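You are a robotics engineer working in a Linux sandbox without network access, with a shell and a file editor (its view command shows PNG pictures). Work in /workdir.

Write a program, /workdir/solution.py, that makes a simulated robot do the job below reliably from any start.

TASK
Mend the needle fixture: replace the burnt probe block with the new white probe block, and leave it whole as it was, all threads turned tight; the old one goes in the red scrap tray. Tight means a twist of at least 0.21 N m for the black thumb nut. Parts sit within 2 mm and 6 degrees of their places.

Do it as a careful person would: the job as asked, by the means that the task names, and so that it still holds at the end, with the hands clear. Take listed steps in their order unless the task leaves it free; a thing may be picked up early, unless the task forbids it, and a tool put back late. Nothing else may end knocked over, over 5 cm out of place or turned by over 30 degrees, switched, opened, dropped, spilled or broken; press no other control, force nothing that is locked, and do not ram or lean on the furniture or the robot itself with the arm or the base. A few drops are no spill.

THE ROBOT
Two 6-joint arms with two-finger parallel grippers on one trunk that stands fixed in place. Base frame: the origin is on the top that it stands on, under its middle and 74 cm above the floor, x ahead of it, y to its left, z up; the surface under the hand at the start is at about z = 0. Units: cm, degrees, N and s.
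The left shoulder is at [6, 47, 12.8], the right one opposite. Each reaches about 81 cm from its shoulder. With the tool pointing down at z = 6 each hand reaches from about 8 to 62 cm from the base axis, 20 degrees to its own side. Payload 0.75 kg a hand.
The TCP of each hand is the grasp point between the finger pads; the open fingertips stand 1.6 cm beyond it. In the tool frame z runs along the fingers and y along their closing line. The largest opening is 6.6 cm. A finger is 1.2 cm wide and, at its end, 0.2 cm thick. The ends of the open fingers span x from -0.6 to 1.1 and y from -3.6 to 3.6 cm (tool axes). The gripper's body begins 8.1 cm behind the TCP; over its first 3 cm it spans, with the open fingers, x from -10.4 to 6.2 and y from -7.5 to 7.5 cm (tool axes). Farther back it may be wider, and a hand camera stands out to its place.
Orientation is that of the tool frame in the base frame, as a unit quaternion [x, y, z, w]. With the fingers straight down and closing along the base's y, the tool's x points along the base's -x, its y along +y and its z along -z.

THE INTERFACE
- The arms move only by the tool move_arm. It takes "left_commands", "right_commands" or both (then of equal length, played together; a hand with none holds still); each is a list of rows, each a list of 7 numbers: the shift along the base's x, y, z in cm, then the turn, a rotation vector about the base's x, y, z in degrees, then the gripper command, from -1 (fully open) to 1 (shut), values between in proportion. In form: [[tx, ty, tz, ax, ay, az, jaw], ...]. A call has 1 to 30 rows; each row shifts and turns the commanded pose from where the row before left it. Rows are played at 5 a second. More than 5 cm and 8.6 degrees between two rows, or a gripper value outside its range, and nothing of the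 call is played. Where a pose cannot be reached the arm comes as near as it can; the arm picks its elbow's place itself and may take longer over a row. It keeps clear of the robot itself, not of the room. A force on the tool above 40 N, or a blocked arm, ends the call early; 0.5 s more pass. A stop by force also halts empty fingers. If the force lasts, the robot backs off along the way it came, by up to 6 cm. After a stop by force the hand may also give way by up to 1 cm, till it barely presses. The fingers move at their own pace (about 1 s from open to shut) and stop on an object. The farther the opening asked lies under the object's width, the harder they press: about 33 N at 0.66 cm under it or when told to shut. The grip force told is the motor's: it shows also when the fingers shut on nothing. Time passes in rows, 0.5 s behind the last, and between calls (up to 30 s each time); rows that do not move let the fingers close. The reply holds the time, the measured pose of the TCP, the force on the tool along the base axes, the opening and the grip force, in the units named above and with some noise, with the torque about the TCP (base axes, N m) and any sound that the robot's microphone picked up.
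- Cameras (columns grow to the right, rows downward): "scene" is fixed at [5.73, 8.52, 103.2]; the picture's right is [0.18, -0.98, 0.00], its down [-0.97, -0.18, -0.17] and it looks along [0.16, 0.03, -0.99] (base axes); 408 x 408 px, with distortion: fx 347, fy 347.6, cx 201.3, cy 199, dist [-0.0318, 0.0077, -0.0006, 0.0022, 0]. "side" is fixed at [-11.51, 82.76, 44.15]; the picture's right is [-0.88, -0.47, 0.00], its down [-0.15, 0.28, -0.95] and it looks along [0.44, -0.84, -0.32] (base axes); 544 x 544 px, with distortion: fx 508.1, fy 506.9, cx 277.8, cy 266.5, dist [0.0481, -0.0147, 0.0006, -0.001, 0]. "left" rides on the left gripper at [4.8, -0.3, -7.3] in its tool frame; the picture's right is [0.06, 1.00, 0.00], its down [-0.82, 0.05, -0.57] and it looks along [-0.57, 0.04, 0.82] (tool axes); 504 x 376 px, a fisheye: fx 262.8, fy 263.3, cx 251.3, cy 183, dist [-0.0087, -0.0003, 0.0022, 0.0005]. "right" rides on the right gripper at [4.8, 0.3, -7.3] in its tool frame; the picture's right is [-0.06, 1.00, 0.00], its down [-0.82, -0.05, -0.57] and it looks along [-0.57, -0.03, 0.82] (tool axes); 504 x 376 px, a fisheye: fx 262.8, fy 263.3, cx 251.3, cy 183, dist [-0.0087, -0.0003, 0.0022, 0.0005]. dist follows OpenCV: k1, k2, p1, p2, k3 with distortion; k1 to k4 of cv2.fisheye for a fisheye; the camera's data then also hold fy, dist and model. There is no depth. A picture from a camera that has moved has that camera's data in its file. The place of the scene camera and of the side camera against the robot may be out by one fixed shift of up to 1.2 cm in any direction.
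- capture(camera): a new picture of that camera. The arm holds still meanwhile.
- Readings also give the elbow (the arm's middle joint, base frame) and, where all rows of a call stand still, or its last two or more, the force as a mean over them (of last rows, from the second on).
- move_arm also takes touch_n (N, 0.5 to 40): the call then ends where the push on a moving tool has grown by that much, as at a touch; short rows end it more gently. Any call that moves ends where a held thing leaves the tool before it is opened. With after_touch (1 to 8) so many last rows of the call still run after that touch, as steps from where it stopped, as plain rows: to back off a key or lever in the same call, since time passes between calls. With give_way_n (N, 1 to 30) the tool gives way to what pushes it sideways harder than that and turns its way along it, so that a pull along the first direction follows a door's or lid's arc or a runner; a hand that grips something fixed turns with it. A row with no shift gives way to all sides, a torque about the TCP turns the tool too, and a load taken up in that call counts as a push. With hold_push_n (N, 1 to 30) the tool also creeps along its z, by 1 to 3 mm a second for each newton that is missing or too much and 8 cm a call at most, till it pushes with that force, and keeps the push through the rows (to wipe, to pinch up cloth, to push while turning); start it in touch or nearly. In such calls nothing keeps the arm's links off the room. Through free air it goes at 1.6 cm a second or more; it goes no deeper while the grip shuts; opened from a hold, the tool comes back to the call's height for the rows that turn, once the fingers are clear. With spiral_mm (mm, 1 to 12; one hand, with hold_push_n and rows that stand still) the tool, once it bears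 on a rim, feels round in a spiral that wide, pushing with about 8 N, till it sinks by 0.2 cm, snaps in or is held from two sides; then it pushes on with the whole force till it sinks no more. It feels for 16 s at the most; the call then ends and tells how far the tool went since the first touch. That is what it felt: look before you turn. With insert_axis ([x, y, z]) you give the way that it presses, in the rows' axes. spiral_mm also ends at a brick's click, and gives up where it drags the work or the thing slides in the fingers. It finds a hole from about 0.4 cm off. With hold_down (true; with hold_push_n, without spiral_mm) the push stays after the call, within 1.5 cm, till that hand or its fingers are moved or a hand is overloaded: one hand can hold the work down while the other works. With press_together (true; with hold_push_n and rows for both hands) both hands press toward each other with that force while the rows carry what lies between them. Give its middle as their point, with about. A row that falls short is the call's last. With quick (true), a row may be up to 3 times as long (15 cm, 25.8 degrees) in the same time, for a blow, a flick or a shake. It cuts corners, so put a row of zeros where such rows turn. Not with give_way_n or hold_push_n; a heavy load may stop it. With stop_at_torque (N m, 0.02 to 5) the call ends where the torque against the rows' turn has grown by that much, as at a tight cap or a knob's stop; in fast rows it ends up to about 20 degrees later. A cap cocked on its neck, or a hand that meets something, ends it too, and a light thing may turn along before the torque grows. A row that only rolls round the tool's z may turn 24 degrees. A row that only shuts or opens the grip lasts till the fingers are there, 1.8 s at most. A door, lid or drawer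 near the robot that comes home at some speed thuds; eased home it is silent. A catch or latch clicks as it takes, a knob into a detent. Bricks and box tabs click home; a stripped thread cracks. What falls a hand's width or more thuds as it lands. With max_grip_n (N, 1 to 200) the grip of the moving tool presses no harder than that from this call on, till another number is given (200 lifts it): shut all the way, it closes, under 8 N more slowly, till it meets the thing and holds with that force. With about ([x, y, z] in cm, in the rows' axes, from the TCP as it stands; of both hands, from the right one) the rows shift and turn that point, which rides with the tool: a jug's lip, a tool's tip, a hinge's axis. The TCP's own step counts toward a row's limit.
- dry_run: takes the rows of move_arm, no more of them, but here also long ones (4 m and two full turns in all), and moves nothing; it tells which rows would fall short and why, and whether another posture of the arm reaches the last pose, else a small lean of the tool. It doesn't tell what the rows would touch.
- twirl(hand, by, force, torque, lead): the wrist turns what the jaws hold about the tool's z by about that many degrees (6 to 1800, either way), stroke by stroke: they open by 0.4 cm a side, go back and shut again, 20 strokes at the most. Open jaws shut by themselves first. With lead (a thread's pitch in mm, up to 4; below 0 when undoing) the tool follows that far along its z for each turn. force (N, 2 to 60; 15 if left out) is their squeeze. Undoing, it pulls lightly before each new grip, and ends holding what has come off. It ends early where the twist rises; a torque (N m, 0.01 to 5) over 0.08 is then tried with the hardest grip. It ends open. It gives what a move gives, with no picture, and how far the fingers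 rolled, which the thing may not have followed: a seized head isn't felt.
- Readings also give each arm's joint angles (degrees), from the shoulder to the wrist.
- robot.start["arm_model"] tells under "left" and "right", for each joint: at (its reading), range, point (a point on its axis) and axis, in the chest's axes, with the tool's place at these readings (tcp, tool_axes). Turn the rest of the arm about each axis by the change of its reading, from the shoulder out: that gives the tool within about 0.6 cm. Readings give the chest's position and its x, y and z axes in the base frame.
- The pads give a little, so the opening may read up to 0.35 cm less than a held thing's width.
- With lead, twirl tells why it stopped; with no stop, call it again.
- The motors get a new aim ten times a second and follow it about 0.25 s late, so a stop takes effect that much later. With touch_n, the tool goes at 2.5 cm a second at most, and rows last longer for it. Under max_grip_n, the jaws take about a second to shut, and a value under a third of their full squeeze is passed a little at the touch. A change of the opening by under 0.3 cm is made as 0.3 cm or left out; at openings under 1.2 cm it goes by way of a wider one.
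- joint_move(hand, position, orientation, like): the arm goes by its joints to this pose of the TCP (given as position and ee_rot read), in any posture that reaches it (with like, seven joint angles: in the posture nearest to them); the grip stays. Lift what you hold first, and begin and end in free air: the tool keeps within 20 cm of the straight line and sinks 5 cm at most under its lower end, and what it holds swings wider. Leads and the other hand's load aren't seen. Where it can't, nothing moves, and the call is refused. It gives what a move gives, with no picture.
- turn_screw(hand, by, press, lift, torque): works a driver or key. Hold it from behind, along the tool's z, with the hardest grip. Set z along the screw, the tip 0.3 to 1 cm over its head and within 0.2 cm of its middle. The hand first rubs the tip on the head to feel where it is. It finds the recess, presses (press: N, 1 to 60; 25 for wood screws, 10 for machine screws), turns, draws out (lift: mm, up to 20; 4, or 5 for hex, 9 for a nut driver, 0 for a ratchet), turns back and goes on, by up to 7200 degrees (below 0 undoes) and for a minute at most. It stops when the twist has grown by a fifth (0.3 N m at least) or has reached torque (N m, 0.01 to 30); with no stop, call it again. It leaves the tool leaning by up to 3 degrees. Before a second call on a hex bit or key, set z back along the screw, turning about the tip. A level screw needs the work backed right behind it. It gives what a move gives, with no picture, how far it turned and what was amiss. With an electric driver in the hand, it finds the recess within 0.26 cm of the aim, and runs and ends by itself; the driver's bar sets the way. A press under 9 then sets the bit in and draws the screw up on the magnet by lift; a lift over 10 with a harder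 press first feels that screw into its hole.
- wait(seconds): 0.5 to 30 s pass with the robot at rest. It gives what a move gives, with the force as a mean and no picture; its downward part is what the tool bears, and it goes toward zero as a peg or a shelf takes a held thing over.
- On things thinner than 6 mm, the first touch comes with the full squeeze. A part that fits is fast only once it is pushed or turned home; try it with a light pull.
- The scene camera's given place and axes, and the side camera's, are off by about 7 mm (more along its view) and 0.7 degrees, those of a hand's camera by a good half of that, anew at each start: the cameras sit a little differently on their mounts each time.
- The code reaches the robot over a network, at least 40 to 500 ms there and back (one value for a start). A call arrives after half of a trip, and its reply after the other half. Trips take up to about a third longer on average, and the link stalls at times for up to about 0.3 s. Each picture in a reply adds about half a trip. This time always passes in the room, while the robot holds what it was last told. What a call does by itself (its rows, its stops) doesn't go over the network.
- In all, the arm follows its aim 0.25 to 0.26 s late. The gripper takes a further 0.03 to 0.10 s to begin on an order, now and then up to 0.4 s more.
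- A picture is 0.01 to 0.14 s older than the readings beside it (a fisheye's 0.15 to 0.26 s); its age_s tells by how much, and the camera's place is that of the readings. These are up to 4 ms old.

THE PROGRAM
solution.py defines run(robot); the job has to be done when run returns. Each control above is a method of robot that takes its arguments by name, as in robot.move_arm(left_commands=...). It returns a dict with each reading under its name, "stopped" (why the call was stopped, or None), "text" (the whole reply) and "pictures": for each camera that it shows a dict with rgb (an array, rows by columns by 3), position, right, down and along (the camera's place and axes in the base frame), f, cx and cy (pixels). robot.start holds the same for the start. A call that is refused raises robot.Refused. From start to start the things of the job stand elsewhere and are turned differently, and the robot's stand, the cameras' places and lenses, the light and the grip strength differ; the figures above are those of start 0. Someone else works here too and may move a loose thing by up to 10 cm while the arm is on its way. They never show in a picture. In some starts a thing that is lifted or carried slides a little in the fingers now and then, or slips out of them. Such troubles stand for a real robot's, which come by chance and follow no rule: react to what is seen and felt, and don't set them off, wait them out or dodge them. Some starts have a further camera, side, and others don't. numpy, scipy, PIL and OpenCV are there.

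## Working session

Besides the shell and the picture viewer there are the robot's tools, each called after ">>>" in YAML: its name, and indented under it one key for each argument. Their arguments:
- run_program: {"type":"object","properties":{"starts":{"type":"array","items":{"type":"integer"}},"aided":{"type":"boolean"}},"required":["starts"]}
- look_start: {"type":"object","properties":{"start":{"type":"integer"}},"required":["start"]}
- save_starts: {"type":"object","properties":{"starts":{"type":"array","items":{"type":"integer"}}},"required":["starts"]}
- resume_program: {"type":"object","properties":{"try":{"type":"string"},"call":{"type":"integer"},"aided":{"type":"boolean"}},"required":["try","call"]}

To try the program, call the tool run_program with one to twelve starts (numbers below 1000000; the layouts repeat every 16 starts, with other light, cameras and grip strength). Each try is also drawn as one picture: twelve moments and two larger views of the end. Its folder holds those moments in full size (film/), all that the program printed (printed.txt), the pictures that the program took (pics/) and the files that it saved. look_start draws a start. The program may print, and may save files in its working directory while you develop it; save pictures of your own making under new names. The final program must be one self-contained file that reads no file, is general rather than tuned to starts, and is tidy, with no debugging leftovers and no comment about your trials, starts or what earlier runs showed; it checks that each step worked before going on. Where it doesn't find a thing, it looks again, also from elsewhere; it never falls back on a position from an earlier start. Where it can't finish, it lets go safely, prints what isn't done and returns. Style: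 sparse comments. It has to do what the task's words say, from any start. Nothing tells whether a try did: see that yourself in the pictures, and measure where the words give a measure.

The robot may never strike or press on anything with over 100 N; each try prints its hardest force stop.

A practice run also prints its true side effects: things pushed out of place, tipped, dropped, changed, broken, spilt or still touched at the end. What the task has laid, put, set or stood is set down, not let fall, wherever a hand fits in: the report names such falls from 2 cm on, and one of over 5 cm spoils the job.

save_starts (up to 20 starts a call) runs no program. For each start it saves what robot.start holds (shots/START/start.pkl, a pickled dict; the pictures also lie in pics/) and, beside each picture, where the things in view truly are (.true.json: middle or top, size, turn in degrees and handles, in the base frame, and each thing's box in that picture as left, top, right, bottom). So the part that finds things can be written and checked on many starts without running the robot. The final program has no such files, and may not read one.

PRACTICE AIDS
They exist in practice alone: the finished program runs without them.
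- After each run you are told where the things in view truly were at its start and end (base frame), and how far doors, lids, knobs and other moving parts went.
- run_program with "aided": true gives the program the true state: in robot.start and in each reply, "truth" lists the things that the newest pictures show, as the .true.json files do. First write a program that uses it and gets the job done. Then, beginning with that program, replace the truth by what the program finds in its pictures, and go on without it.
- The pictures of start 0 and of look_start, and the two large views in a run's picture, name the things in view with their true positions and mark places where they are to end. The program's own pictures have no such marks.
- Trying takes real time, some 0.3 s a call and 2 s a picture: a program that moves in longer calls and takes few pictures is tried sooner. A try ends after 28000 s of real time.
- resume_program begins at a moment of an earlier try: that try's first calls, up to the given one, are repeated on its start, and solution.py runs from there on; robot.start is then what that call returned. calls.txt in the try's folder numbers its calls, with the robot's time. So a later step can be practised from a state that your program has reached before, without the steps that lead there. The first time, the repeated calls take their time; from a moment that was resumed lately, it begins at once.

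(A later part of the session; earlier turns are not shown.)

```bash
cd /workdir && cat dev/job.py | head -520
```

```text
TRAVEL = 0.75
# twists as read, which takes in up to 0.09 N m of the wrist's friction
TIGHT, FIRM = 0.32, 0.36
MAST_BERTH = 16
WORKPLACE = np.array([22, 0])


class Stuck(Exception):
    """The job can't be finished."""


class Part:
    """A loose part. It is 'seated' in the fixture, 'held', on the 'table', 'lost' or 'scrapped'."""

    def __init__(self, name, shape, pattern, seat, size, hold, width, state):
        self.name, self.shape, self.pattern, self.seat = name, shape, pattern, seat
        self.size, self.hold, self.width, self.state = np.array(size), hold, width, state
        self.round = size[0] == size[1]
        self.gape = min(OPENING, width + (1.2 if self.round else 1.5))
        self.pose, self.turn, self.measured, self.home = None, 0.0, False, None

    def outline(self):
        n = int(self.size[0]) + 1
        return np.array([[x, y, 0] for x in np.linspace(-1, 1, n) * self.size[0] for y in (-self.size[1], self.size[1])])


def hand_points(width):
    """Points on the outside of the fingers and the gripper's body, in the tool frame."""
    w = width / 2
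    side = np.array([[0.9, w + 0.3, 1.6], [-0.5, w + 0.3, 1.6], [1.3, w + 1.2, -0.6], [-1.1, w + 1.2, -0.6], [1.8, w + 2.3, -2.5],
                     [-1.8, w + 2.3, -2.5], [2.4, w + 4.2, -4], [-2.4, w + 4.2, -4]]
                    + [[x, 7.5, -8.1] for x in (-10.4, -6, -2, 2, 6.2)] + [[x, y, -8.1] for x in (-10.4, 7.5) for y in (0, 3.7)])
    return np.vstack([side, side * [1, -1, 1]])


def outside(P, box):
    """How far points lie beside and above an upright box."""
    pose, half_x, half_y, height = box
    Q = apply(inv(pose), P)
    return np.linalg.norm(np.maximum(np.abs(Q[..., :2]) - [half_x, half_y], 0), axis=-1), P[..., 2] - height


def room(P, boxes):
    """Least distance between the boxes and each set of points."""
    gaps = (outside(P, box) for box in boxes)
    return np.min([np.hypot(beside, np.maximum(above, 0)).min(-1) for beside, above in gaps], axis=0)


def placed(points, spots, yaw):
    return spots[:, None] + points @ rot([0, 0, yaw]).T


class Job:
    def __init__(self, link):
        self.link = link
        self.arms = [Arm(link, hand) for hand in ('left', 'right')]
        for arm in self.arms:
            f = arm.calibrate(View(link.start['pictures'][arm.hand]))
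            note('calibrate', f.count, f.share)
        self.arm = None
        pocket = flat(0, 0, POCKET_FLOOR, 0)
        self.nuts = [Part('thumb nut', nut_shape(), NUT_PATTERN, flat(end * STUD_X, 0, NUT_SEAT, 0), (1.5, 1.5, 1.6), 2.2, 2.87, 'seated')
                     for end in (-1, 1)]
        self.plate = Part('guide plate', add_plate(Shape(), 0), PLATE_PATTERN, flat(0, 0, BASE_TOP, 0), (10, 2.7, 2.6), 2.8, 5.35, 'seated')
        self.old = Part('burnt block', block_shape(), BURNT_PATTERN, pocket, (1.8, 1.3, 4.1), 3.3, 2.5, 'seated')
        self.new = Part('white block', block_shape(), WHITE_PATTERN, pocket, (1.8, 1.3, 4.1), 3.3, 2.5, 'lost')
        self.parts = self.nuts + [self.plate, self.old, self.new]
        self.fixture = self.tray = self.table = None
        self.scene_shift = np.zeros(3)
        self.undisturbed, self.loosened = set(), False

    # Moving about

    def obstacles(self, but=None):
        boxes = [(np.eye(4), 4.5, 4.5, 9), (np.eye(4), 2.5, 2.5, 100)]
        if self.fixture is not None:
            boxes += [(level(self.fixture), 11, 5.2, 3.3), (level(self.fixture), 10.3, 2.7, 8)]
        if self.tray is not None and but != 'tray':
            boxes.append((self.tray, 6.5, 5, 4.5 if self.old.state == 'scrapped' else 2.8))
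        return boxes + [(level(p.pose), *p.size) for p in self.parts if p.state == 'table' and p is not but]

    def clear_height(self, T):
        """The least height at which the hand and its load pass over everything at this place."""
        arm = self.arm
        points = hand_points(arm.width)
        if arm.held:
            points = np.vstack([points, apply(arm.in_hand, arm.held.outline())])
        P = apply(T, points)
        rises = [1.8 - P[:, 2].min()]
        for box in self.obstacles()[2:]:
            beside, above = outside(P, box)
            rises += list(1.0 - above[beside < 2])
        return T[2, 3] + max(rises)

    def travel(self, goal):
        """Goes to a pose over the things on the table and round the camera mast."""
        arm = self.arm
        goal, here = arm.within_reach(goal), arm.pose

        def outward(T):
            T = T.copy()
            T[:2, 3] *= max(1, MAST_BERTH / np.linalg.norm(T[:2, 3]))
            return T

        path = [here] + arm.line(goal, 2.5)
        if np.linalg.norm(gap(goal, here) * [1, 1, 0, 0, 0, 15]) > 5:
            path = [here] + [outward(T) for T in path] + [goal]
        need = np.array([max(T[2, 3], self.clear_height(T)) for T in path])
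        xy = np.array([T[:2, 3] for T in path])
        heights = (need - 1.5 * np.linalg.norm(xy[:, None] - xy, axis=2)).max(1)
        path = [here] + [raised(T, z - T[2, 3]) for T, z in zip(path, heights)] + [goal]
        fine = []
        for A, B in zip(path, path[1:]):
            d = gap(B, A)
            n = int(np.ceil(np.linalg.norm(d * [1, 1, 1.5, 19, 19, 19]) / 3.6 - 0.02))
            fine += [pose_of(B[:3, :3], B[:3, 3] - d[:3] * k / n) for k in range(n - 1, -1, -1)]
        if fine:
            arm.follow(fine)

    def park(self):
        if self.arm:
            self.travel(self.arm.facing([28, self.arm.side * 43, 17]))
        self.arm = None

    def use(self, arm):
        if self.arm not in (None, arm):
            self.park()
        self.arm = arm
        return arm

    def nearest(self, T):
        return min(self.arms, key=lambda arm: arm.distance(T[:3, 3]))

    # Looking

    def scene(self):
        """Takes the hands out of the way and looks from above."""
        self.park()
        view = View(self.link.capture(camera='scene')['pictures']['scene'])
        return view, flat(*self.scene_shift, 0) @ view.given

    def scene_search(self, view, eye, part):
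        bare = BareTable(view, eye)
        found = [(T, score, bare.around(T[:3, 3], 4.5)) for T, score in search(view, eye, part.pattern, WORKPLACE, 42, keep=8)]
        found = [f for f in found if not self.taken(f[0], part) and (part is self.plate or f[2] > 0.3)]
        return [f[0] for f in sorted(found, key=lambda f: -f[1] - 0.5 * f[2])]

    def sweep(self, pattern):
        """Yields what the hands' cameras find of a pattern, all over the table."""
        for x, y in ((24, 27), (22, 9), (10, 24), (22, -9), (24, -27), (10, -24)):
            arm = self.use(self.nearest(flat(x, y, 0, 0)))
            self.travel(arm.facing([x, y, 17]))
            sight = Sight(arm)
            yield from (T for T, score in search(sight.view, sight.eye, pattern, np.array([x, y]), 14, sight.mask, 1) if score > 0.4)

    def spot(self, pattern, name, picture):
        found = search(*picture, pattern, WORKPLACE, 42)
        pose = found[0][0] if found else next(self.sweep(pattern), None)
        if pose is None:
            raise Snag(f'the {name} is not to be seen')
        return pose

    def taken(self, T, part):
        """Whether something else is known to stand at this place."""
        return any(outside(T[:3, 3], box)[0] == 0 for box in self.obstacles(part))

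    def survey(self):
        for arm in self.arms:
            self.use(arm)
        view, eye = self.scene()
        self.fixture = self.spot(SHUT_PATTERN, 'fixture', (view, eye))
        self.tray = self.spot(TRAY_PATTERN, 'scrap tray', (view, eye))
        from_above = self.fixture
        for arm in sorted(self.arms, key=lambda arm: -arm.distance(self.fixture[:3, 3])):
            self.use(arm)
            self.study_fixture()
        shift = np.r_[self.fixture[:2, 3] - from_above[:2, 3], 0]
        if np.linalg.norm(shift) < 4:
            self.scene_shift = self.scene_shift + shift
            self.tray, eye = flat(*shift, 0) @ self.tray, flat(*shift, 0) @ eye
        self.table = BareTable(view, eye)
        for T in self.scene_search(view, eye, self.new)[:1]:
            self.new.pose, self.new.state = T, 'table'
        note('survey', self.fixture, self.tray, self.new.pose, self.scene_shift)

    def study_fixture(self):
        """Looks at the fixture from a few places, which also shows how the arm's readings are off."""
        arm, seen = self.arm, 0
        for back, z, roll in ((3, 16, 0), (10, 12, 25), (6, 19, -30), (0, 14, 70)):
            p = self.fixture[:3, 3]
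            way = arm.bearing(p)
            self.travel(arm.facing([p[0] - back * np.cos(way), p[1] - back * np.sin(way), z], roll))
            seen += self.see_fixture(Sight(arm))
            if seen == 2:
                return
        if not seen:
            self.fixture = self.alike(self.spot(self.fixture_patterns()[0], 'fixture', self.scene()))
            self.use(arm)
            raise Snag('the fixture was not where it was expected')

    def fixture_patterns(self):
        return {'seated': [SHUT_PATTERN], 'lost': [OPEN_PATTERN, SHUT_PATTERN]}.get(self.plate.state, [OPEN_PATTERN])

    def occluders(self, sight):
        arm = sight.arm
        return [(arm.held.shape, inv(arm.mount) @ arm.in_hand)] if arm.held else []

    def alike(self, T):
        """The fixture looks much the same turned half round; this picks the way it is known to stand."""
        return min((T, T @ flat(0, 0, 0, np.pi)), key=lambda T: abs(wrap(yaw_of(T) - yaw_of(self.fixture))))

    def see_fixture(self, sight):
        arm, shut = sight.arm, self.plate.state in ('seated', 'lost')
        known, others = arm.cov is not None, self.occluders(sight)
        sigma = [0.7, 0.7, 0.1, 0.004, 0.004, 0.05] if known else [2, 2, 2, 0.08, 0.08, 0.1]

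        def guesses():
            hand = flat(*arm.pose[:2, 3], 0, 0)
            for play in (0, 0.08, -0.08) if known else ():
                yield hand @ flat(0, 0, 0, play) @ inv(hand) @ self.fixture
            for pattern in self.fixture_patterns():
                for T, _ in search(sight.view, sight.eye, pattern, self.fixture[:2, 3], 13, sight.mask, 2):
                    yield self.alike(T)

        fits = []
        for guess in guesses():
            T = inv(sight.eye) @ guess
            shape = fixture_shape(shut, self.plate.state == 'lost')
            f = locate(sight.view, shape, T, sigma, sight.mask, others, 22 if known else 30)
            if shut and self.loosened:
                f = fit(sight.view, fixture_shape(shut, True), T, sigma, sight.mask, others, (5, 3, 2, 2), start=f.pose)
            if f.share > 0.65 and f.count > (40 if known else 80):
                fits.append(f)
                if f.share > 0.8:
                    break
            note('SEE POOR', f.count, f.share)
        if fits:
            f = max(fits, key=lambda f: f.count * f.share)
            e = arm.learn(f.pose, arm.hand in self.undisturbed)
            self.undisturbed.add(arm.hand)
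            self.fixture = sight.eye @ f.pose
            note('see', f.count, f.share, dg(e), self.fixture, f.spread[:3])
        return bool(fits)

    def look_at_fixture(self):
        sight = Sight(self.arm)
        if self.arm.held:
            self.see_held(sight)
        if not self.see_fixture(sight):
            raise Snag('the fixture is not in sight')
        return sight

    def see_held(self, sight):
        """Measures how the load sits in the fingers."""
        arm, part = sight.arm, sight.arm.held
        if abs(arm.width - part.width) > 0.45:
            raise Snag(f'the {part.name} is not in the fingers')
        guess, pivot = inv(arm.mount) @ arm.in_hand, (0, 0, part.hold - 1)
        pitch = 0.06 if part is self.plate else 0.001
        f = locate(sight.view, part.shape, guess, [0.4, 0.2, 0.4, 0.001, pitch, 0.004], sight.mask, reach=16, pivot=pivot)
        if f.share < 0.8:
            tipped = locate(sight.view, part.shape, guess, [0.6, 0.3, 0.6, 0.02, 0.2, 0.02], sight.mask, reach=24, pivot=pivot)
            note('tipped', f.share, tipped.share)
            f = tipped if tipped.share > f.share + 0.1 else f
        note('held', f.count, f.share, dg(gap(inv(arm.mount @ f.pose), downward([0, 0, part.hold], part.turn))))
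        if f.share < 0.6:
            raise Snag(f'the {part.name} has shifted in the fingers')
        arm.in_hand = arm.mount @ f.pose

    def see_seated(self, sight, part, rises):
        """Where a part sits against its seat on the fixture, or None where it isn't seen there."""
        seat = inv(sight.eye) @ self.fixture @ part.seat
        sigma = [0.12, 0.12, 1.5, 0.002, 0.002, 0.002] if part.round else [0.15, 0.15, 1.5, 0.02, 0.02, 0.02]
        fits = [fit(sight.view, part.shape, seat, sigma, sight.mask, reaches=(6, 4, 3, 2, 2), start=seat @ flat(0, 0, z, 0))
                for z in rises]
        if max(f.share for f in fits) < 0.7:
            fits += [locate(sight.view, part.shape, seat @ flat(0, 0, z, 0), [0.4, 0.4, 0.15] + sigma[3:], sight.mask, reach=14) for z in rises]
        f = max(fits, key=lambda f: f.count * f.share)
        note('seated', f.count, f.share, dg(gap(inv(seat) @ f.pose, np.eye(4))))
        return (inv(seat) @ f.pose)[:3, 3] if f.share > 0.55 and f.count > 20 else None

    def see_loose(self, sight, part):
        """Looks for a part on the table round where it was last known, and updates its pose."""
        view, eye = sight.view, sight.eye
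        found = search(view, eye, part.pattern, part.pose[:2, 3], 14, sight.mask, 4)
        found.sort(key=lambda c: 0.01 * np.linalg.norm(c[0][:2, 3] - part.pose[:2, 3]) - c[1])
        for T, score in [(part.pose, 0)] * part.measured + found:
            if self.taken(T, part):
                continue
            if T is part.pose:
                yaws = [yaw_of(T)]
            elif part is self.plate:
                yaws = [yaw_of(part.pose) + wrap(2 * (yaw_of(T) - yaw_of(part.pose))) / 2]
            else:
                yaws = [0] if part.round else yaw_of(part.pose) + turns(180, 22.5)
            sigma = [1.5, 1.5, 0.4, 0.025, 0.025, 0.01 if part.round else 0.3]
            fits = []
            for yaw in yaws:
                fits.append(locate(view, part.shape, inv(eye) @ flat(*T[:2, 3], 0, yaw), sigma, sight.mask, reach=16))
                if fits[-1].share > 0.9:
                    break
            f = max(fits, key=lambda f: f.share * f.count)
            note('loose', part.name, score, f.count, f.share, eye @ f.pose)
            if f.share > 0.7 and f.count > 30:
                P = eye @ f.pose
                part.pose, part.state, part.measured = flat(*P[:3, 3], yaw_of(P)), 'table', True
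                return True
        return False

    def find(self, part):
        """Looks for a part from ever farther away."""
        part.state = 'lost'
        if part.pose is not None and outside(part.pose[:3, 3], (self.fixture @ part.seat, 0, 0, 0))[0] < 3:
            self.use(self.nearest(self.fixture @ part.seat)).grip(OPENING)
            if self.see_seated(self.over_seat(part, 4, 0 if part.round else None), part, (0, 0.4, 0.8)) is not None:
                part.state = 'seated'
                return

        def guesses():
            if part.pose is not None:
                yield from ((part.pose, roll) for roll in (0, 120, -120))
            yield from ((T, 0) for T in self.scene_search(*self.scene(), part)[:3])
            yield from ((T, 0) for T in self.sweep(part.pattern) if not self.taken(T, part) and T[0, 3] < 44)

        last = part.pose
        for T, roll in guesses():
            part.pose, part.measured = T, False
            arm = self.use(self.arm if self.arm and self.arm.reaches(T[:3, 3]) else self.nearest(T))
            self.travel(arm.facing([*T[:2, 3], 15], roll))
            if self.see_loose(Sight(arm), part):
                return
        part.pose = last
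        raise Snag(f'the {part.name} is not to be seen')

    def see_tray(self):
        """Updates the tray's pose; tells whether its ends were in sight as well as its sides."""
        arm = self.arm
        sight = Sight(arm)
        self.see_held(sight)
        found = [T for T, _ in search(sight.view, sight.eye, TRAY_PATTERN, self.tray[:2, 3], 13, sight.mask, 1)]
        for T in [self.tray] + found + [pose_of(self.tray[:3, :3], T[:3, 3]) for T in found]:
            f = locate(sight.view, tray_shape(), inv(sight.eye) @ T, [2, 2, 0.4, 0.02, 0.02, 0.2], sight.mask, self.occluders(sight), 40)
            note('tray', f.count, f.share, sight.eye @ f.pose, f.spread[:2])
            if f.share > 0.75 and f.count > 30:
                self.tray = level(sight.eye @ f.pose)
                return f.spread[:2].max() < 0.5
        self.tray = self.spot(TRAY_PATTERN, 'scrap tray', self.scene())
        self.use(arm)
        raise Snag('the tray was not where it was expected')

    # Taking up and setting down

    def free_spot(self, part, arms):
        """A pose on the bare table for the part, where these arms have room to grip it."""
        here = self.arm.pose @ self.arm.in_hand
        spots = np.array([[x, y, 0] for x in np.arange(4, 40, 1.0) for y in np.arange(-38, 38, 1.0)])
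        spots = spots[np.all([arm.reaches(spots + 12 * Z) & (arm.distance(spots) > 24) for arm in arms], 0)]
        boxes, best = self.obstacles(), (np.inf, None)
        cost = 0.1 * np.linalg.norm(spots[:, :2] - here[:2, 3], axis=1) + np.maximum(spots[:, 0] - self.fixture[0, 3] + 3, 0)
        cost += np.maximum(MAST_BERTH - np.linalg.norm(spots, axis=1), 0)
        if len(arms) == 1:
            cost += 10 * np.all([arm.distance(spots) < 60 for arm in self.arms], 0)
        hand = apply(downward([0, 0, part.hold], part.turn), hand_points(part.gape + 0.6))
        for turn in np.radians(np.arange(-90, 91, 15)):
            yaw = yaw_of(here) + turn
            foot = placed(part.outline(), spots, yaw)
            wide = placed(part.outline() * (1 + 2.5 / part.size) * [1, 1, 0], spots, yaw)
            space = np.minimum(room(foot, boxes), room(placed(hand, spots, yaw), boxes) + 0.5)
            roll = np.abs(wrap(yaw + part.turn - self.arm.bearing(spots)))
            total = cost + abs(turn) + 3 * np.maximum(4.5 - space, 0) ** 2 + 25 * (1 - self.table.at(wide).mean(1))
            total[(space < 1) | (roll > 2.4)] = np.inf
            if total.min() < best[0]:
                best = total.min(), flat(*spots[total.argmin()], yaw)
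        if best[1] is None:
            raise Stuck(f'there is no room on the table for the {part.name}')
        note('spot', part.name, best[0], best[1])
        return best[1]

    def grasp(self, arm, part):
        """The hand's pose and turn for taking a part off the table, or None where this arm can't."""
        if not arm.reaches(part.pose[:3, 3] + 7 * Z):
            return None
        p = part.pose[:3, 3]
        toward = -arm.shoulder @ (p[:2] - arm.shoulder) / arm.distance(p) ** 2
        if np.linalg.norm(arm.shoulder + np.clip(toward, 0, 1) * (p[:2] - arm.shoulder)) < 8:
            return None
        options = []
        for turn in heading(arm.pose) - yaw_of(part.pose) + turns(360, 30) if part.round else part.turn + turns(360, 180):
            T = part.pose @ downward([0, 0, part.hold], turn)
            space = room(apply(T, hand_points(part.gape)), self.obstacles(part))
            cost = abs(arm.roll(T) - arm.roll(arm.pose)) + 4 * max(2 - space, 0)
            if abs(arm.roll(T)) < 2.85:
                options.append((cost + 20 * (part is self.plate and turn != part.turn), turn, T))
        return min(options, key=lambda o: o[0])[1:]

    def close_on(self, part, force=25):
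        arm = self.arm
        arm.grip(0, max_grip_n=force)
        if abs(arm.width - part.width) > 0.45:
            raise Snag(f'the fingers missed the {part.name}')
        self.hold(part)

    def hold(self, part):
        self.arm.held, self.arm.in_hand, part.state = part, inv(downward([0, 0, part.hold], part.turn)), 'held'

    def pick(self, part):
        arm = self.arm
        arm.grip(min(OPENING, part.gape + 0.7))
        stages = [(12.5 - part.hold, 2.5), (part.size[2] + 2.3 - part.hold, 0.35), (0, 0.25)]
        stage, near = 0, False
        for _ in range(9):
            grasp = self.grasp(arm, part)
            if grasp is None:
                raise Snag(f'the {part.name} is out of reach')
            part.turn, goal = grasp
            rise, allowed = stages[stage]
            if not near:
                self.travel(raised(goal, rise))
            if stage:
                arm.settle(raised(goal, rise), 0.15, 0.15 if stage == 2 else 0.4, 1.5, 3)
            if not self.see_loose(Sight(arm), part):
                part.state = 'lost'
                raise Snag(f'the {part.name} is not where it was')
            e = gap(part.pose @ downward([0, 0, part.hold], part.turn), arm.pose)
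            miss = np.hypot(*e[:2]) + (0 if part.round else 2 * abs(e[5]))
            near = miss < (1.5 if stage < 2 else 0.8)
            if miss < allowed and stage == 2:
                self.close_on(part, 30)
                arm.move(raised(arm.pose, 2), 0.7)
                self.see_held(Sight(arm))
                return
            stage = stage + 1 if miss < allowed else stage if near else min(stage, 1)
        raise Snag(f'the hand did not come to rest at the {part.name}')

    def bring_near(self, part, arm):
        """Has the other hand pass a part over by way of the table, where it is too far off for this one."""
        if part.state == 'lost':
            self.find(part)
        if part.state == 'table' and self.grasp(arm, part) is None:
            self.use(next(other for other in self.arms if other is not arm))
            self.pick(part)
        if part.state == 'held' and arm.held is not part:
            self.put(self.free_spot(part, self.arms))

    def take(self, part, arm):
        self.bring_near(part, arm)
        if part.state != 'held':
            self.use(arm)
            self.pick(part)

    def sink(self, goal, rest, wiggle=0.0):
        """Lowers the load in light steps, circling a little where it stalls; tells how far above `rest` it stays."""
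        arm = self.arm
        above, stalls, step = arm.pose[2, 3] - goal[2, 3], 0, 0.75
        while stalls < (4 if wiggle else 2):
            depth = max(above - (0.45 if stalls else step), rest - 0.4)
            path = arm.line(raised(goal, depth), 0.3)
            if stalls and wiggle:
                path += [flat(*wiggle * stalls * np.array([np.cos(a), np.sin(a)]), 0, 0) @ path[-1] for a in turns(450, 45)] + path[-1:] * 2
            arm.follow(path, False)
            was, above = above, arm.pose[2, 3] - goal[2, 3]
            note('sink', stalls, depth, dg(gap(arm.pose, goal)), arm.force)
            if above < rest + 0.22 and depth < rest - 0.2:
                break
            stalls, step = (stalls + 1, 0.75) if above > (was + depth) / 2 - 0.03 else (0, 1.0)
        return above - rest

    def let_go(self, state):
        arm, part = self.arm, self.arm.held
        part.pose, part.state, part.measured = level(arm.pose @ arm.in_hand), state, True
        arm.held = None
        arm.grip(part.gape)
        arm.move(raised(arm.pose, part.size[2] + 3.2 - part.hold), 1.0)

    def put(self, spot):
        arm, part = self.arm, self.arm.held
        self.travel(raised(spot, 2.5) @ inv(arm.in_hand))
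        self.see_held(Sight(arm))
        arm.settle(raised(spot, 1) @ inv(arm.in_hand), 0.4, 0.5, 1.5, 2)
        if self.sink(spot @ inv(arm.in_hand), 0) > 0.8:
            self.table.block(spot[:2, 3], 5)
            raise Snag(f'something is in the way of the {part.name}')
        self.let_go('table')
        if not self.see_loose(Sight(arm), part):
            part.state = 'lost'
            raise Snag(f'the {part.name} is not where it was put')

    # The steps of the job

    def over_seat(self, part, rise, roll=None):
        """Brings the hand over a part's seat and looks at the fixture."""
        arm = self.arm
        if roll is None:
            part.turn = min(turns(360, 180), key=lambda turn: abs(arm.roll(self.fixture @ downward([0, 0, 0], turn))))
        for z in (13.5, part.seat[2, 3] + part.hold + rise):
            p = apply(self.fixture, [part.seat[0, 3], 0, z])
            self.travel(downward(p, yaw_of(self.fixture) + part.turn) if roll is None else arm.facing(p, roll))
            if z == 13.5 and not self.see_fixture(Sight(arm)):
                self.study_fixture()
                raise Snag('the fixture was not in sight')
        return self.look_at_fixture()

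    def centre_on(self, nut, offset):
        arm = self.arm
        goal = downward(apply(self.fixture @ nut.seat, offset + nut.hold * Z), heading(arm.pose))
        arm.settle(goal, 0.12, 0.25, 0.9, 3)
        arm.relax()
        note('centre', dg(gap(arm.pose, goal)), np.degrees(arm.slack))

    def see_nut(self, nut, about=None):
        rises = (0, 0.4, 0.8) if about is None else (about, about - 0.25, about + 0.25)
        offset = self.see_seated(self.look_at_fixture(), nut, rises)
        if offset is None:
            raise Snag('the nut is not to be seen on its stud')
        return offset

    def turn_nut(self, nut, to, force=25, **options):
        self.undisturbed.clear()
        self.loosened = True
        stopped = self.arm.stroke(to, 0, max_grip_n=force, **options)
```

```bash
cd /workdir && sed -n 520,810p dev/job.py
```

```text
        stopped = self.arm.stroke(to, 0, max_grip_n=force, **options)
        note('turned', stopped, self.arm.force, self.arm.twist, self.arm.width, np.degrees(self.arm.joints[5]))
        if abs(self.arm.width - nut.width) > 0.45:
            raise Snag('the fingers missed the nut')
        return stopped

    def wind_back(self, nut, to):
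        """Lets the nut go and turns the hand back, high enough to pass over the needles."""
        arm = self.arm
        arm.move(downward(arm.pose[:3, 3] + 1.1 * Z, heading(arm.pose)), 0.6, width=nut.gape)
        arm.stroke(to)

    def unscrew(self, nut):
        if nut.state == 'seated':
            arm = self.use(self.nearest(self.fixture @ nut.seat))
            arm.grip(nut.gape)
            self.over_seat(nut, 2.6, -ROLL)
            offset, free = self.see_nut(nut), 0
            if nut.home is None:
                nut.home = min(offset[2], 0.1)
            for _ in range(16):
                self.centre_on(nut, offset)
                self.turn_nut(nut, ROLL)
                free += ramp(offset[2] - nut.home, TRAVEL - 0.3, TRAVEL - 0.05)
                if free > 1.8:
                    break
                self.wind_back(nut, -ROLL)
                offset = self.see_nut(nut, offset[2] + 0.1)
            else:
                raise Snag('the nut does not come undone')
            nut.turn = heading(arm.pose) - yaw_of(self.fixture)
            self.lift_out(nut, 1.8)
        self.set_aside(nut)

    def lift_out(self, part, by):
        arm = self.arm
        self.hold(part)
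        self.undisturbed.clear()
        start = arm.pose
        for rise in np.arange(0.9, by + 0.1, 0.9):
            arm.move(raised(start, rise), 0.45)
            note('lift', arm.pose[2, 3] - start[2, 3], arm.force)
            if arm.force[2] < -13:
                arm.move(start, 0.45, False)
                arm.held, part.state = None, 'seated'
                raise Snag(f'the {part.name} is still fast')
        self.see_held(Sight(arm))

    def set_aside(self, part):
        if part.state == 'held':
            self.put(self.free_spot(part, [self.arm]))

    def take_out(self, part, by):
        arm = self.use(self.nearest(self.fixture))
        arm.grip(part.gape)
        self.over_seat(part, 2.2)
        for rise in (1.2, 0):
            arm.settle(self.fixture @ part.seat @ downward([0, 0, part.hold + rise], part.turn), 0.1, 0.2, 1, 4)
            if rise:
                self.look_at_fixture()
        self.close_on(part, 30)
        self.lift_out(part, by)

    def remove_plate(self):
        if self.plate.state == 'seated':
            self.take_out(self.plate, 5.4)
        self.set_aside(self.plate)

    def tray_spot(self, arm):
        """The best pose in the tray for the burnt block from this arm, or None."""
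        options = []
        for x in np.linspace(-2.7, 2.7, 5):
            for y in (-1.3, 0, 1.3):
                for turn in turns(360, 90):
                    T = self.tray @ downward([x, y, self.old.hold + 0.4], turn)
                    space = room(apply(T, hand_points(self.old.gape)), self.obstacles('tray'))
                    if arm.reaches(T[:3, 3] + 5 * Z) and abs(arm.roll(T)) < 2.6 and space > 1 and T[0, 3] + arm.side * T[1, 3] > 0:
                        options.append((np.hypot(x, 2 * y) + 0.5 * abs(arm.roll(T) - arm.roll(arm.pose)) + 2 * max(4 - space, 0), T))
        return min(options, key=lambda o: o[0])[1] if options else None

    def scrap_old(self):
        part = self.old
        if part.state == 'scrapped':
            return
        if part.state == 'seated':
            self.take_out(part, 2.7)
        first = self.arm or self.nearest(self.tray)
        arm = first if self.tray_spot(first) is not None else self.nearest(self.tray)
        self.take(part, arm)
        for z in (10.5, 7.8, 7.8, 7.8, 7.8):
            goal = self.tray_spot(arm)
            if goal is None:
                raise Snag('the tray is out of reach')
            self.travel(raised(goal, z - goal[2, 3]))
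            sure = self.see_tray()
            inside = np.abs(apply(inv(self.tray), arm.pose[:3, 3])[:2]) < [3.4, 1.9]
            if z < 10 and sure and inside.all():
                break
        else:
            raise Snag('the hand did not come to rest over the tray')
        goal = level(arm.pose @ arm.in_hand) @ inv(arm.in_hand)
        arm.move(raised(goal, 1.8), 0.8)
        if self.sink(goal, 0.4) > 0.8:
            raise Snag('the burnt block did not reach the floor of the tray')
        self.let_go('scrapped')

    def seat_goal(self, part, rise):
        """The hand's pose that holds the load this far above its seat."""
        arm = self.arm
        target = self.fixture @ part.seat @ flat(0, 0, rise, 0)
        if part.round:
            return target @ flat(0, 0, 0, yaw_of(inv(target) @ arm.pose @ arm.in_hand)) @ inv(arm.in_hand)
        goals = [target @ flat(0, 0, 0, a) @ inv(arm.in_hand) for a in turns(360, 180)]
        if part is self.plate and abs(arm.roll(goals[0])) < 2.8:
            return goals[0]
        return min(goals, key=lambda T: abs(arm.roll(T)))

    def misfit(self, part):
        """How far the load's lower end lies beside its seat, and how far above."""
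        P = inv(self.fixture @ part.seat) @ self.arm.pose @ self.arm.in_hand
        ends = np.array([[k * (0 if part.round else 0.88 * part.size[0]), 0, 0] for k in (-1, 1)])
        there = apply(P, ends * np.sign(P[0, 0]))
        return np.linalg.norm((there - ends)[:, :2], axis=1).max(), P[2, 3]

    def line_up(self, part, rise, off):
        arm = self.arm
        for _ in range(6):
            goal = self.seat_goal(part, rise)
            arm.settle(goal, 0.6 * off, 0.2, 0.45 if part is self.plate else 0.9, 3)
            if part is self.plate:
                self.see_held(Sight(arm))
            else:
                self.look_at_fixture()
            beside, above = self.misfit(part)
            note('line up', beside, above, dg(gap(arm.pose, self.seat_goal(part, rise))))
            if beside < off and abs(above - rise) < 0.3:
                return

    def insert(self, part, entry, rest):
        """Lowers the load onto its seat, which it meets at the height `entry` and where it stops at `rest`."""
        arm = self.arm
        for _ in range(4):
            self.line_up(part, entry + 0.35, 0.1)
            self.undisturbed.clear()
            left = self.sink(self.seat_goal(part, 0), rest, 0.14)
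            truth(arm)
            if left < 0.3:
                return
            arm.move(self.seat_goal(part, entry + 0.8), 0.7)
        raise Snag(f'the {part.name} does not go onto its seat')

    def check_seated(self, part):
        offset = self.see_seated(self.look_at_fixture(), part, (0, 0.5, 1.0))
        if offset is None or offset[2] > 0.22:
            raise Snag(f'the {part.name} does not sit home')

    def sits_home(self, part):
        self.use(self.nearest(self.fixture)).grip(part.gape)
        offset = self.see_seated(self.over_seat(part, 4), part, (0, 0.5, 1.0))
        return offset is not None and offset[2] < 0.15

    def fit_new(self):
        part = self.new
        if part.state == 'seated':
            if self.sits_home(part):
                return
            self.take_out(part, 2.7)
        self.take(part, self.nearest(self.fixture))
        self.travel(self.seat_goal(part, 5))
        self.look_at_fixture()
        self.line_up(part, 3.2, 0.3)
        self.insert(part, BASE_TOP - POCKET_FLOOR, 0)
        self.let_go('seated')
        self.check_seated(part)

    def fit_plate(self):
        part = self.plate
        if part.state == 'seated':
            if self.sits_home(part):
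                return
            self.take_out(part, 5.4)
        self.take(part, self.nearest(self.fixture))
        # the plate hides the fixture once it is over it
        self.travel(self.fixture @ flat(0, -7.5, 0, 0) @ inv(self.fixture) @ self.seat_goal(part, 5.2))
        self.look_at_fixture()
        self.travel(self.seat_goal(part, 5.2))
        self.insert(part, STUD_TOP - BASE_TOP, 0)
        self.let_go('seated')
        self.check_seated(part)

    def tighten(self, nut, near):
        """One clockwise stroke, in small steps from where the twist rises; tells the greatest twist read."""
        arm, peak = self.arm, 0
        force = 200 if near else 25
        while arm.wrist > 8 - ROLL and self.turn_nut(nut, -ROLL, force, step=10 if near else 23, stop_at_torque=0.12):
            for k in range(9):
                if arm.wrist < -ROLL or (k > 2 and peak < 0.15):
                    break
                self.turn_nut(nut, arm.wrist - 5, 200, step=2.5)
                peak = max(peak, arm.twist)
                if peak > FIRM:
                    break
            if peak > 0.15:
                break
        return peak

    def screw_on(self, nut):
        arm = self.nearest(self.fixture @ nut.seat)
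        if nut.state == 'seated':
            self.use(arm).grip(nut.gape)
            self.over_seat(nut, 2.6, ROLL)
        else:
            self.take(nut, arm)
            self.travel(arm.facing(apply(self.fixture @ nut.seat, [0, 0, nut.hold + 4]), ROLL))
            self.look_at_fixture()
            self.insert(nut, STUD_TOP - NUT_SEAT, TRAVEL)
            arm.held, nut.state = None, 'seated'
            self.turn_nut(nut, -ROLL)
            self.wind_back(nut, ROLL)
        offset = self.see_nut(nut)
        for _ in range(14):
            self.centre_on(nut, offset)
            peak = self.tighten(nut, offset[2] < 0.2)
            truth(arm)
            self.wind_back(nut, ROLL)
            offset = self.see_nut(nut, max(offset[2] - 0.1, 0))
            if peak > TIGHT and offset[2] > 0.28:
                self.unscrew(nut)
                raise Snag('the nut seized before it was down')
            if peak > TIGHT:
                print(f'nut tightened to {peak:.2f} N m as read')
                return
        raise Snag('the nut does not come tight')

    def fetch_new(self):
        self.bring_near(self.new, self.nearest(self.fixture))

    def steps(self):
        return ([('find the fixture and the tray', self.survey), ('find the white block', self.fetch_new)]
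                + [('undo a nut', self.unscrew, nut) for nut in self.nuts]
                + [('lift the plate off', self.remove_plate), ('scrap the burnt block', self.scrap_old),
                   ('fit the white block', self.fit_new), ('put the plate back', self.fit_plate)]
                + [('tighten a nut', self.screw_on, nut) for nut in self.nuts])

    # When something goes wrong

    def recover(self):
        """Gets the hand clear and finds out what became of its load."""
        arm = self.arm
        if arm is None:
            return
        part = arm.held
        if part and abs(arm.width - part.width) > 0.45:
            arm.held, part.state, part.pose = None, 'lost', level(arm.pose @ arm.in_hand)
            self.undisturbed.clear()
        if not arm.held and arm.jaw > 0.9:
            arm.grip(max(arm.width + 1.2, 4))
        arm.move(downward([*arm.pose[:2, 3], max(arm.pose[2, 3], 12)], heading(arm.pose)), 1.0)
        for part in self.parts:
            if part.state == 'lost' and part.pose is not None:
                self.find(part)

    def attempt(self, step, *args):
        for tries in range(6):
            try:
                if tries:
                    self.recover()
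                step(*args)
                return True
            except (Snag, self.link.Refused) as snag:
                print(snag)
                note('SNAG', snag)
                truth(self.arm or self.arms[0])
            except Stuck as stuck:
                print(stuck)
                break
        return False

    def withdraw(self):
        if self.arm and self.arm.held:
            self.set_aside(self.arm.held)
        self.park()
```

```bash
cd /workdir && cat dev/kin.py dev/arm.py
```

```text
def pose_of(R, p):
    T = np.eye(4)
    T[:3, :3], T[:3, 3] = R, p
    return T

def inv(T):
    return pose_of(T[:3, :3].T, -T[:3, :3].T @ T[:3, 3])

def rot(v):
    return cv2.Rodrigues(np.asarray(v, float))[0]

def rotvec(R):
    return Rot.from_matrix(R).as_rotvec()

def apply(T, P):
    return np.asarray(P, float) @ T[:3, :3].T + T[:3, 3]

def gap(A, B):
    return np.r_[A[:3, 3] - B[:3, 3], rotvec(A[:3, :3] @ B[:3, :3].T)]

def flat(x, y, z, yaw):
    return pose_of(rot([0, 0, yaw]), [x, y, z])

def downward(p, yaw):
    return pose_of(rot([0, 0, yaw]) @ np.diag([-1., 1, -1]), p)

def yaw_of(T):
    return np.arctan2(T[1, 0], T[0, 0])

def heading(T):
    return np.arctan2(-T[0, 1], T[1, 1])

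def wrap(a):
    return (a + np.pi) % (2 * np.pi) - np.pi

def lean(T):
    return np.degrees(np.arcsin(min(1, np.hypot(*T[:2, 2]))))

def level(T):
    return flat(*T[:2, 3], 0, yaw_of(T))

def raised(T, by):
    return flat(0, 0, by, 0) @ T

class Chain:
    def __init__(self, start, hand):
        m = start['arm_model'][hand]
        keep = [i for i, a in enumerate(m['axis']) if np.any(a)]
        self.keep = keep
        chest = np.array(start['chest position'])
        self.at = np.radians(m['at'])[keep]
        self.range = np.radians(m['range'])[keep]
        self.point = np.array(m['point'])[keep] + chest
        self.axis = np.array(m['axis'])[keep]
        self.axis /= np.linalg.norm(self.axis, axis=1)[:, None]
        self.tool = pose_of(Rot.from_matrix(np.array(m['tool_axes']).T).as_matrix(), np.array(m['tcp']) + chest)

    def frames(self, q):
        T, pts, axes = np.eye(4), [], []
        for p, a, d in zip(self.point, self.axis, q - self.at):
            pts.append(apply(T, p))
            axes.append(T[:3, :3] @ a)
            R = rot(a * d)
            T = T @ pose_of(R, p - R @ p)
        return T @ self.tool, np.array(pts), np.array(axes)

    def forward(self, q):
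        return self.frames(q)[0]

    def jacobian(self, q):
        T, pts, axes = self.frames(q)
        return T, np.vstack([np.cross(axes, T[:3, 3] - pts).T, axes.T])

    def solve(self, T, q):
        q = np.array(q, float)
        for _ in range(40):
            F, J = self.jacobian(q)
            e = gap(T, F)
            if np.abs(e * [1, 1, 1, 30, 30, 30]).max() < 1e-3:
                break
            J, e = J * np.c_[[1, 1, 1, 30, 30, 30]], e * [1, 1, 1, 30, 30, 30]
            d = np.linalg.solve(J.T @ J + 0.05 * np.eye(6), J.T @ e)
            q += d * min(1, 0.4 / np.abs(d).max())
        return q
# how far each joint's command has to lead before friction lets it move
SLACK = np.radians([0.12, 0.9, 0.25, 0.12, 0.17, 0.15])
FINE = np.radians([0.05, 0.15, 0.15, 0.2, 0.2, 0.25])
OPENING = 6.6
ROLL = 160


class Snag(Exception):
    """A step went wrong and may be tried again."""


def read_pose(reply, hand):
    return pose_of(Rot.from_quat(reply[hand + '_ee_rot']).as_matrix(), reply[hand + '_position'])


class Sight:
    """A hand camera's picture with its place and the fingers masked."""

    def __init__(self, arm):
        self.view = View(arm.link.capture(camera=arm.hand)['pictures'][arm.hand])
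        self.mask = finger_mask(self.view, inv(arm.mount), arm.width)
        self.arm = arm

    @property
    def eye(self):
        return self.arm.pose @ self.arm.mount


class Arm:
    """One arm: keeps track of its commanded pose and of how far its readings lie from the truth."""

    def __init__(self, link, hand):
        self.link, self.hand = link, hand
        self.chain = Chain(link.start, hand)
        self.shoulder = self.chain.point[0, :2]
        self.side, self.sense = np.sign(self.shoulder[1]), np.sign(self.chain.axis[5, 2])
        self.bias, self.cov, self.anchor = np.zeros(6), None, None
        read = read_pose(link.start, hand)
        plumb = downward(read[:3, 3], 0)
        self.aim = self.chain.solve(pose_of(rot(0.7 * gap(plumb, read)[3:]) @ plumb[:3, :3], read[:3, 3]), self.joints)
        self.lead, self.slack, self.way = self.aim - self.joints, SLACK, np.zeros(6)
        self.doubt = np.array([np.diag(np.square([0.02, 0.35 * s])) for s in SLACK])
        self.jaw = -1.0
        self.mount = self.given_mount = inv(read) @ View(link.start['pictures'][hand]).given
        self.held = self.in_hand = None

    @property
    def joints(self):
        seed = np.radians(self.link.last[self.hand + '_joint angles'])[self.chain.keep]
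        return self.chain.solve(read_pose(self.link.last, self.hand), seed)

    @property
    def pose(self):
        return self.chain.forward(self.joints + self.bias)

    @property
    def width(self):
        return self.link.last[self.hand + '_width']

    @property
    def force(self):
        return np.array(self.link.last[self.hand + '_contact_force'])

    @property
    def twist(self):
        return self.link.last[self.hand + '_ft_torque'][2]

    @property
    def wrist(self):
        return self.sense * np.degrees(self.aim[5])

    def distance(self, p):
        return np.linalg.norm(p[..., :2] - self.shoulder, axis=-1)

    def bearing(self, p):
        return np.arctan2(p[..., 1] - self.shoulder[1], p[..., 0] - self.shoulder[0])

    def roll(self, T):
        return wrap(heading(T) - self.bearing(T[:3, 3]))

    def facing(self, p, roll=0):
        return downward(p, self.bearing(np.asarray(p)) + np.radians(roll))

    @staticmethod
    def span(z):
        """How far from the shoulder the hand works well, pointing down at this height."""
        return np.sqrt(59.5 ** 2 - (z + 7.65) ** 2)

    def reaches(self, p):
        return (self.distance(p) < self.span(p[..., 2])) & (self.distance(p) > 19) & (np.abs(self.bearing(p)) < 1.75)

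    def within_reach(self, T):
        T, d = T.copy(), self.distance(T[:3, 3])
        T[:2, 3] = self.shoulder + (T[:2, 3] - self.shoulder) * np.clip(d, 18, self.span(T[2, 3]) + 0.5) / d
        return T

    def send(self, rows, **options):
        """Plays rows of shift, turn and jaw; tells whether a rising twist ended them."""
        rows = [[float(x) for x in row] for row in rows]
        for i in range(0, len(rows), 30):
            stopped = self.link.move_arm(**{self.hand + '_commands': rows[i:i + 30]}, **options)['stopped']
            if stopped:
                self.aim, self.way = self.joints, np.zeros(6)
                if 'torque grew' not in stopped:
                    raise Snag(stopped)
                return True
        return False

    def line(self, goal, step):
        """Poses from here to the goal, turning the way round that the wrist allows."""
        here = self.pose
        now = self.sense * (self.joints[5] + self.bias[5])
        spin = np.clip(self.roll(goal), -2.95, 2.95) - now + self.bearing(goal[:3, 3]) - self.bearing(here[:3, 3])
        spin += np.clip(wrap(heading(goal) - heading(here) - spin), -0.15, 0.15)
        tilt = rotvec(goal[:3, :3] @ (rot([0, 0, wrap(heading(goal) - heading(here))]) @ here[:3, :3]).T)
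        shift = goal[:3, 3] - here[:3, 3]
        n = max(2, int(np.ceil(max(np.linalg.norm(shift) / step, np.degrees(abs(spin) + np.linalg.norm(tilt)) / 7.5))))
        return [pose_of(rot(tilt * s) @ rot([0, 0, spin * s]) @ here[:3, :3], here[:3, 3] + shift * s)
                for s in np.arange(1, n + 1) / n]

    def follow(self, path, free=True, width=None):
        start = self.joints
        q, aim, way, rows = start, self.aim, self.way, [] if width is None else [self.set_jaw(width)]
        for k, T in enumerate(path):
            ahead = self.chain.solve(self.within_reach(T), q + self.bias) - self.bias
            way = np.where(np.abs(ahead - q) * len(path) > FINE, np.sign(ahead - q), way)
            q = ahead
            new = q + self.lead + (way if k else (way + self.way) / 2) * self.slack
            new = np.clip(new, *(self.chain.range.T + [[0.03], [-0.03]]))
            d = gap(self.chain.forward(new), self.chain.forward(aim))
            d[3:] = np.degrees(d[3:])
            m = int(max(np.linalg.norm(d[:3]) / 4.9, np.linalg.norm(d[3:]) / 8.5)) + 1
            rows += [[*(d / m), self.jaw]] * m
            aim = new
        self.send(rows + [[0] * 6 + [self.jaw]])
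        self.aim, self.way = aim, way
        if free:
            self.adapt(np.abs(self.joints - start)[1:3].sum())

    def adapt(self, travel):
        """Kalman update, joint by joint, of the command's steady lead and of the friction's slack."""
        self.doubt += np.diag([np.radians(0.12) ** 2 + (0.012 * travel) ** 2, np.radians(0.015) ** 2])
        H = np.c_[np.ones(6), self.way]
        PH = np.einsum('jab,jb->ja', self.doubt, H)
        K = PH / ((H * PH).sum(1) + np.radians(0.18) ** 2)[:, None]
        miss = self.aim - self.joints - self.lead - self.way * self.slack
        self.lead, self.slack = self.lead + K[:, 0] * miss, np.clip(self.slack + K[:, 1] * miss, 0.4 * SLACK, 2 * SLACK)
        self.doubt -= K[:, :, None] * PH[:, None]

    def move(self, goal, step=2.5, free=True, width=None):
        self.follow(self.line(goal, step), free, width)

    def settle(self, goal, off=0.08, rise=0.2, turn=0.8, tries=5):
        for _ in range(tries):
            e = gap(goal, self.pose)
            if np.hypot(*e[:2]) < off and abs(e[2]) < rise and np.degrees(np.linalg.norm(e[3:])) < turn:
                break
            self.move(goal, 1.2)

    def set_jaw(self, width):
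        self.jaw = float(np.clip(1 - 2 * width / OPENING, -1, 1))
        return [0] * 6 + [self.jaw]

    def relax(self):
        """Takes the strain against friction off the shoulder and the elbow."""
        aim = self.aim.copy()
        aim[1:3] -= self.way[1:3] * self.slack[1:3]
        d = gap(self.chain.forward(aim), self.chain.forward(self.aim))
        self.aim, self.way = aim, self.way * [1, 0, 0, 1, 1, 1]
        self.send([[*d[:3], *np.degrees(d[3:]), self.jaw]])

    def grip(self, width, **options):
        self.send([self.set_jaw(width)] * 2, **options)

    def stroke(self, to, width=None, step=23, **options):
        """Sets the fingers, then turns the last joint alone to an angle, anticlockwise from above."""
        angle = (to - self.wrist) * self.sense
        n = max(1, int(np.ceil(abs(angle) / step)))
        rows = [] if width is None else [self.set_jaw(width)]
        rows += [[0, 0, 0, *(self.chain.jacobian(self.aim)[1][3:, 5] * angle / n), self.jaw]] * n
        stopped = self.send(rows, **options)
        if not stopped:
            self.aim[5] += np.radians(angle)
        return stopped

    def calibrate(self, view):
        """Finds the camera's true place on the hand from the fingers' edges."""
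        T0, shape = inv(self.given_mount), finger_shape(self.width)
        sigma = np.r_[[0.35] * 3, [np.radians(0.25)] * 3]
        starts = [s for dz in (-0.5, 0, 0.5) for s in best_shifts(view, shape, T0 @ flat(0, 0, dz, 0), reach=24, keep=1)]
        f = max((fit(view, shape, T0, sigma, pivot=self.given_mount[:3, 3], start=s) for s in starts), key=lambda f: f.count)
        self.mount = inv(f.pose)
        return f

    def learn(self, seen, still):
        """Kalman update of the joint offsets from a sight of the fixture, which stands level on the table."""
        q = self.joints
        T, J = self.chain.jacobian(q + self.bias)
        fixture = T @ self.mount @ seen
        if self.cov is None:
            self.cov = np.diag(np.square(np.r_[np.zeros(6), 1.5, 1.5, np.radians(2)]))
            self.cov[:6, :6] = np.linalg.inv(np.diag(np.radians([1.5, 1.2, 1.5, 3, 3, 4]) ** -2.0) + J[:3].T @ J[:3] / 0.6 ** 2)
            self.anchor = np.array([*fixture[:2, 3], yaw_of(fixture)])
        elif not still or np.abs(gap(fixture, flat(*self.anchor[:2], 0, self.anchor[2]))[[0, 1, 5]] * [1, 1, 20]).max() > 2:
            self.cov[6:, 6:] += np.diag(np.square([3, 3, 0.2]))
            self.anchor = np.array([*fixture[:2, 3], yaw_of(fixture)])
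        measured = flat(*self.anchor[:2], 0, self.anchor[2]) @ inv(seen) @ inv(self.mount)
        lever = T[:3, 3] - [*self.anchor[:2], 0]
        H = np.c_[J, -np.r_[X, 0, 0, 0], -np.r_[Y, 0, 0, 0], -np.r_[np.cross(Z, lever), Z]]
        noise = np.diag(np.square(np.r_[[0.12] * 3, np.radians([0.3] * 3)]))
        K = self.cov @ H.T @ np.linalg.inv(H @ self.cov @ H.T + noise)
        e = gap(measured, T)
        self.cov = self.cov - K @ H @ self.cov
        self.bias, self.anchor = self.bias + (K @ e)[:6], self.anchor + (K @ e)[6:]
        return e
```

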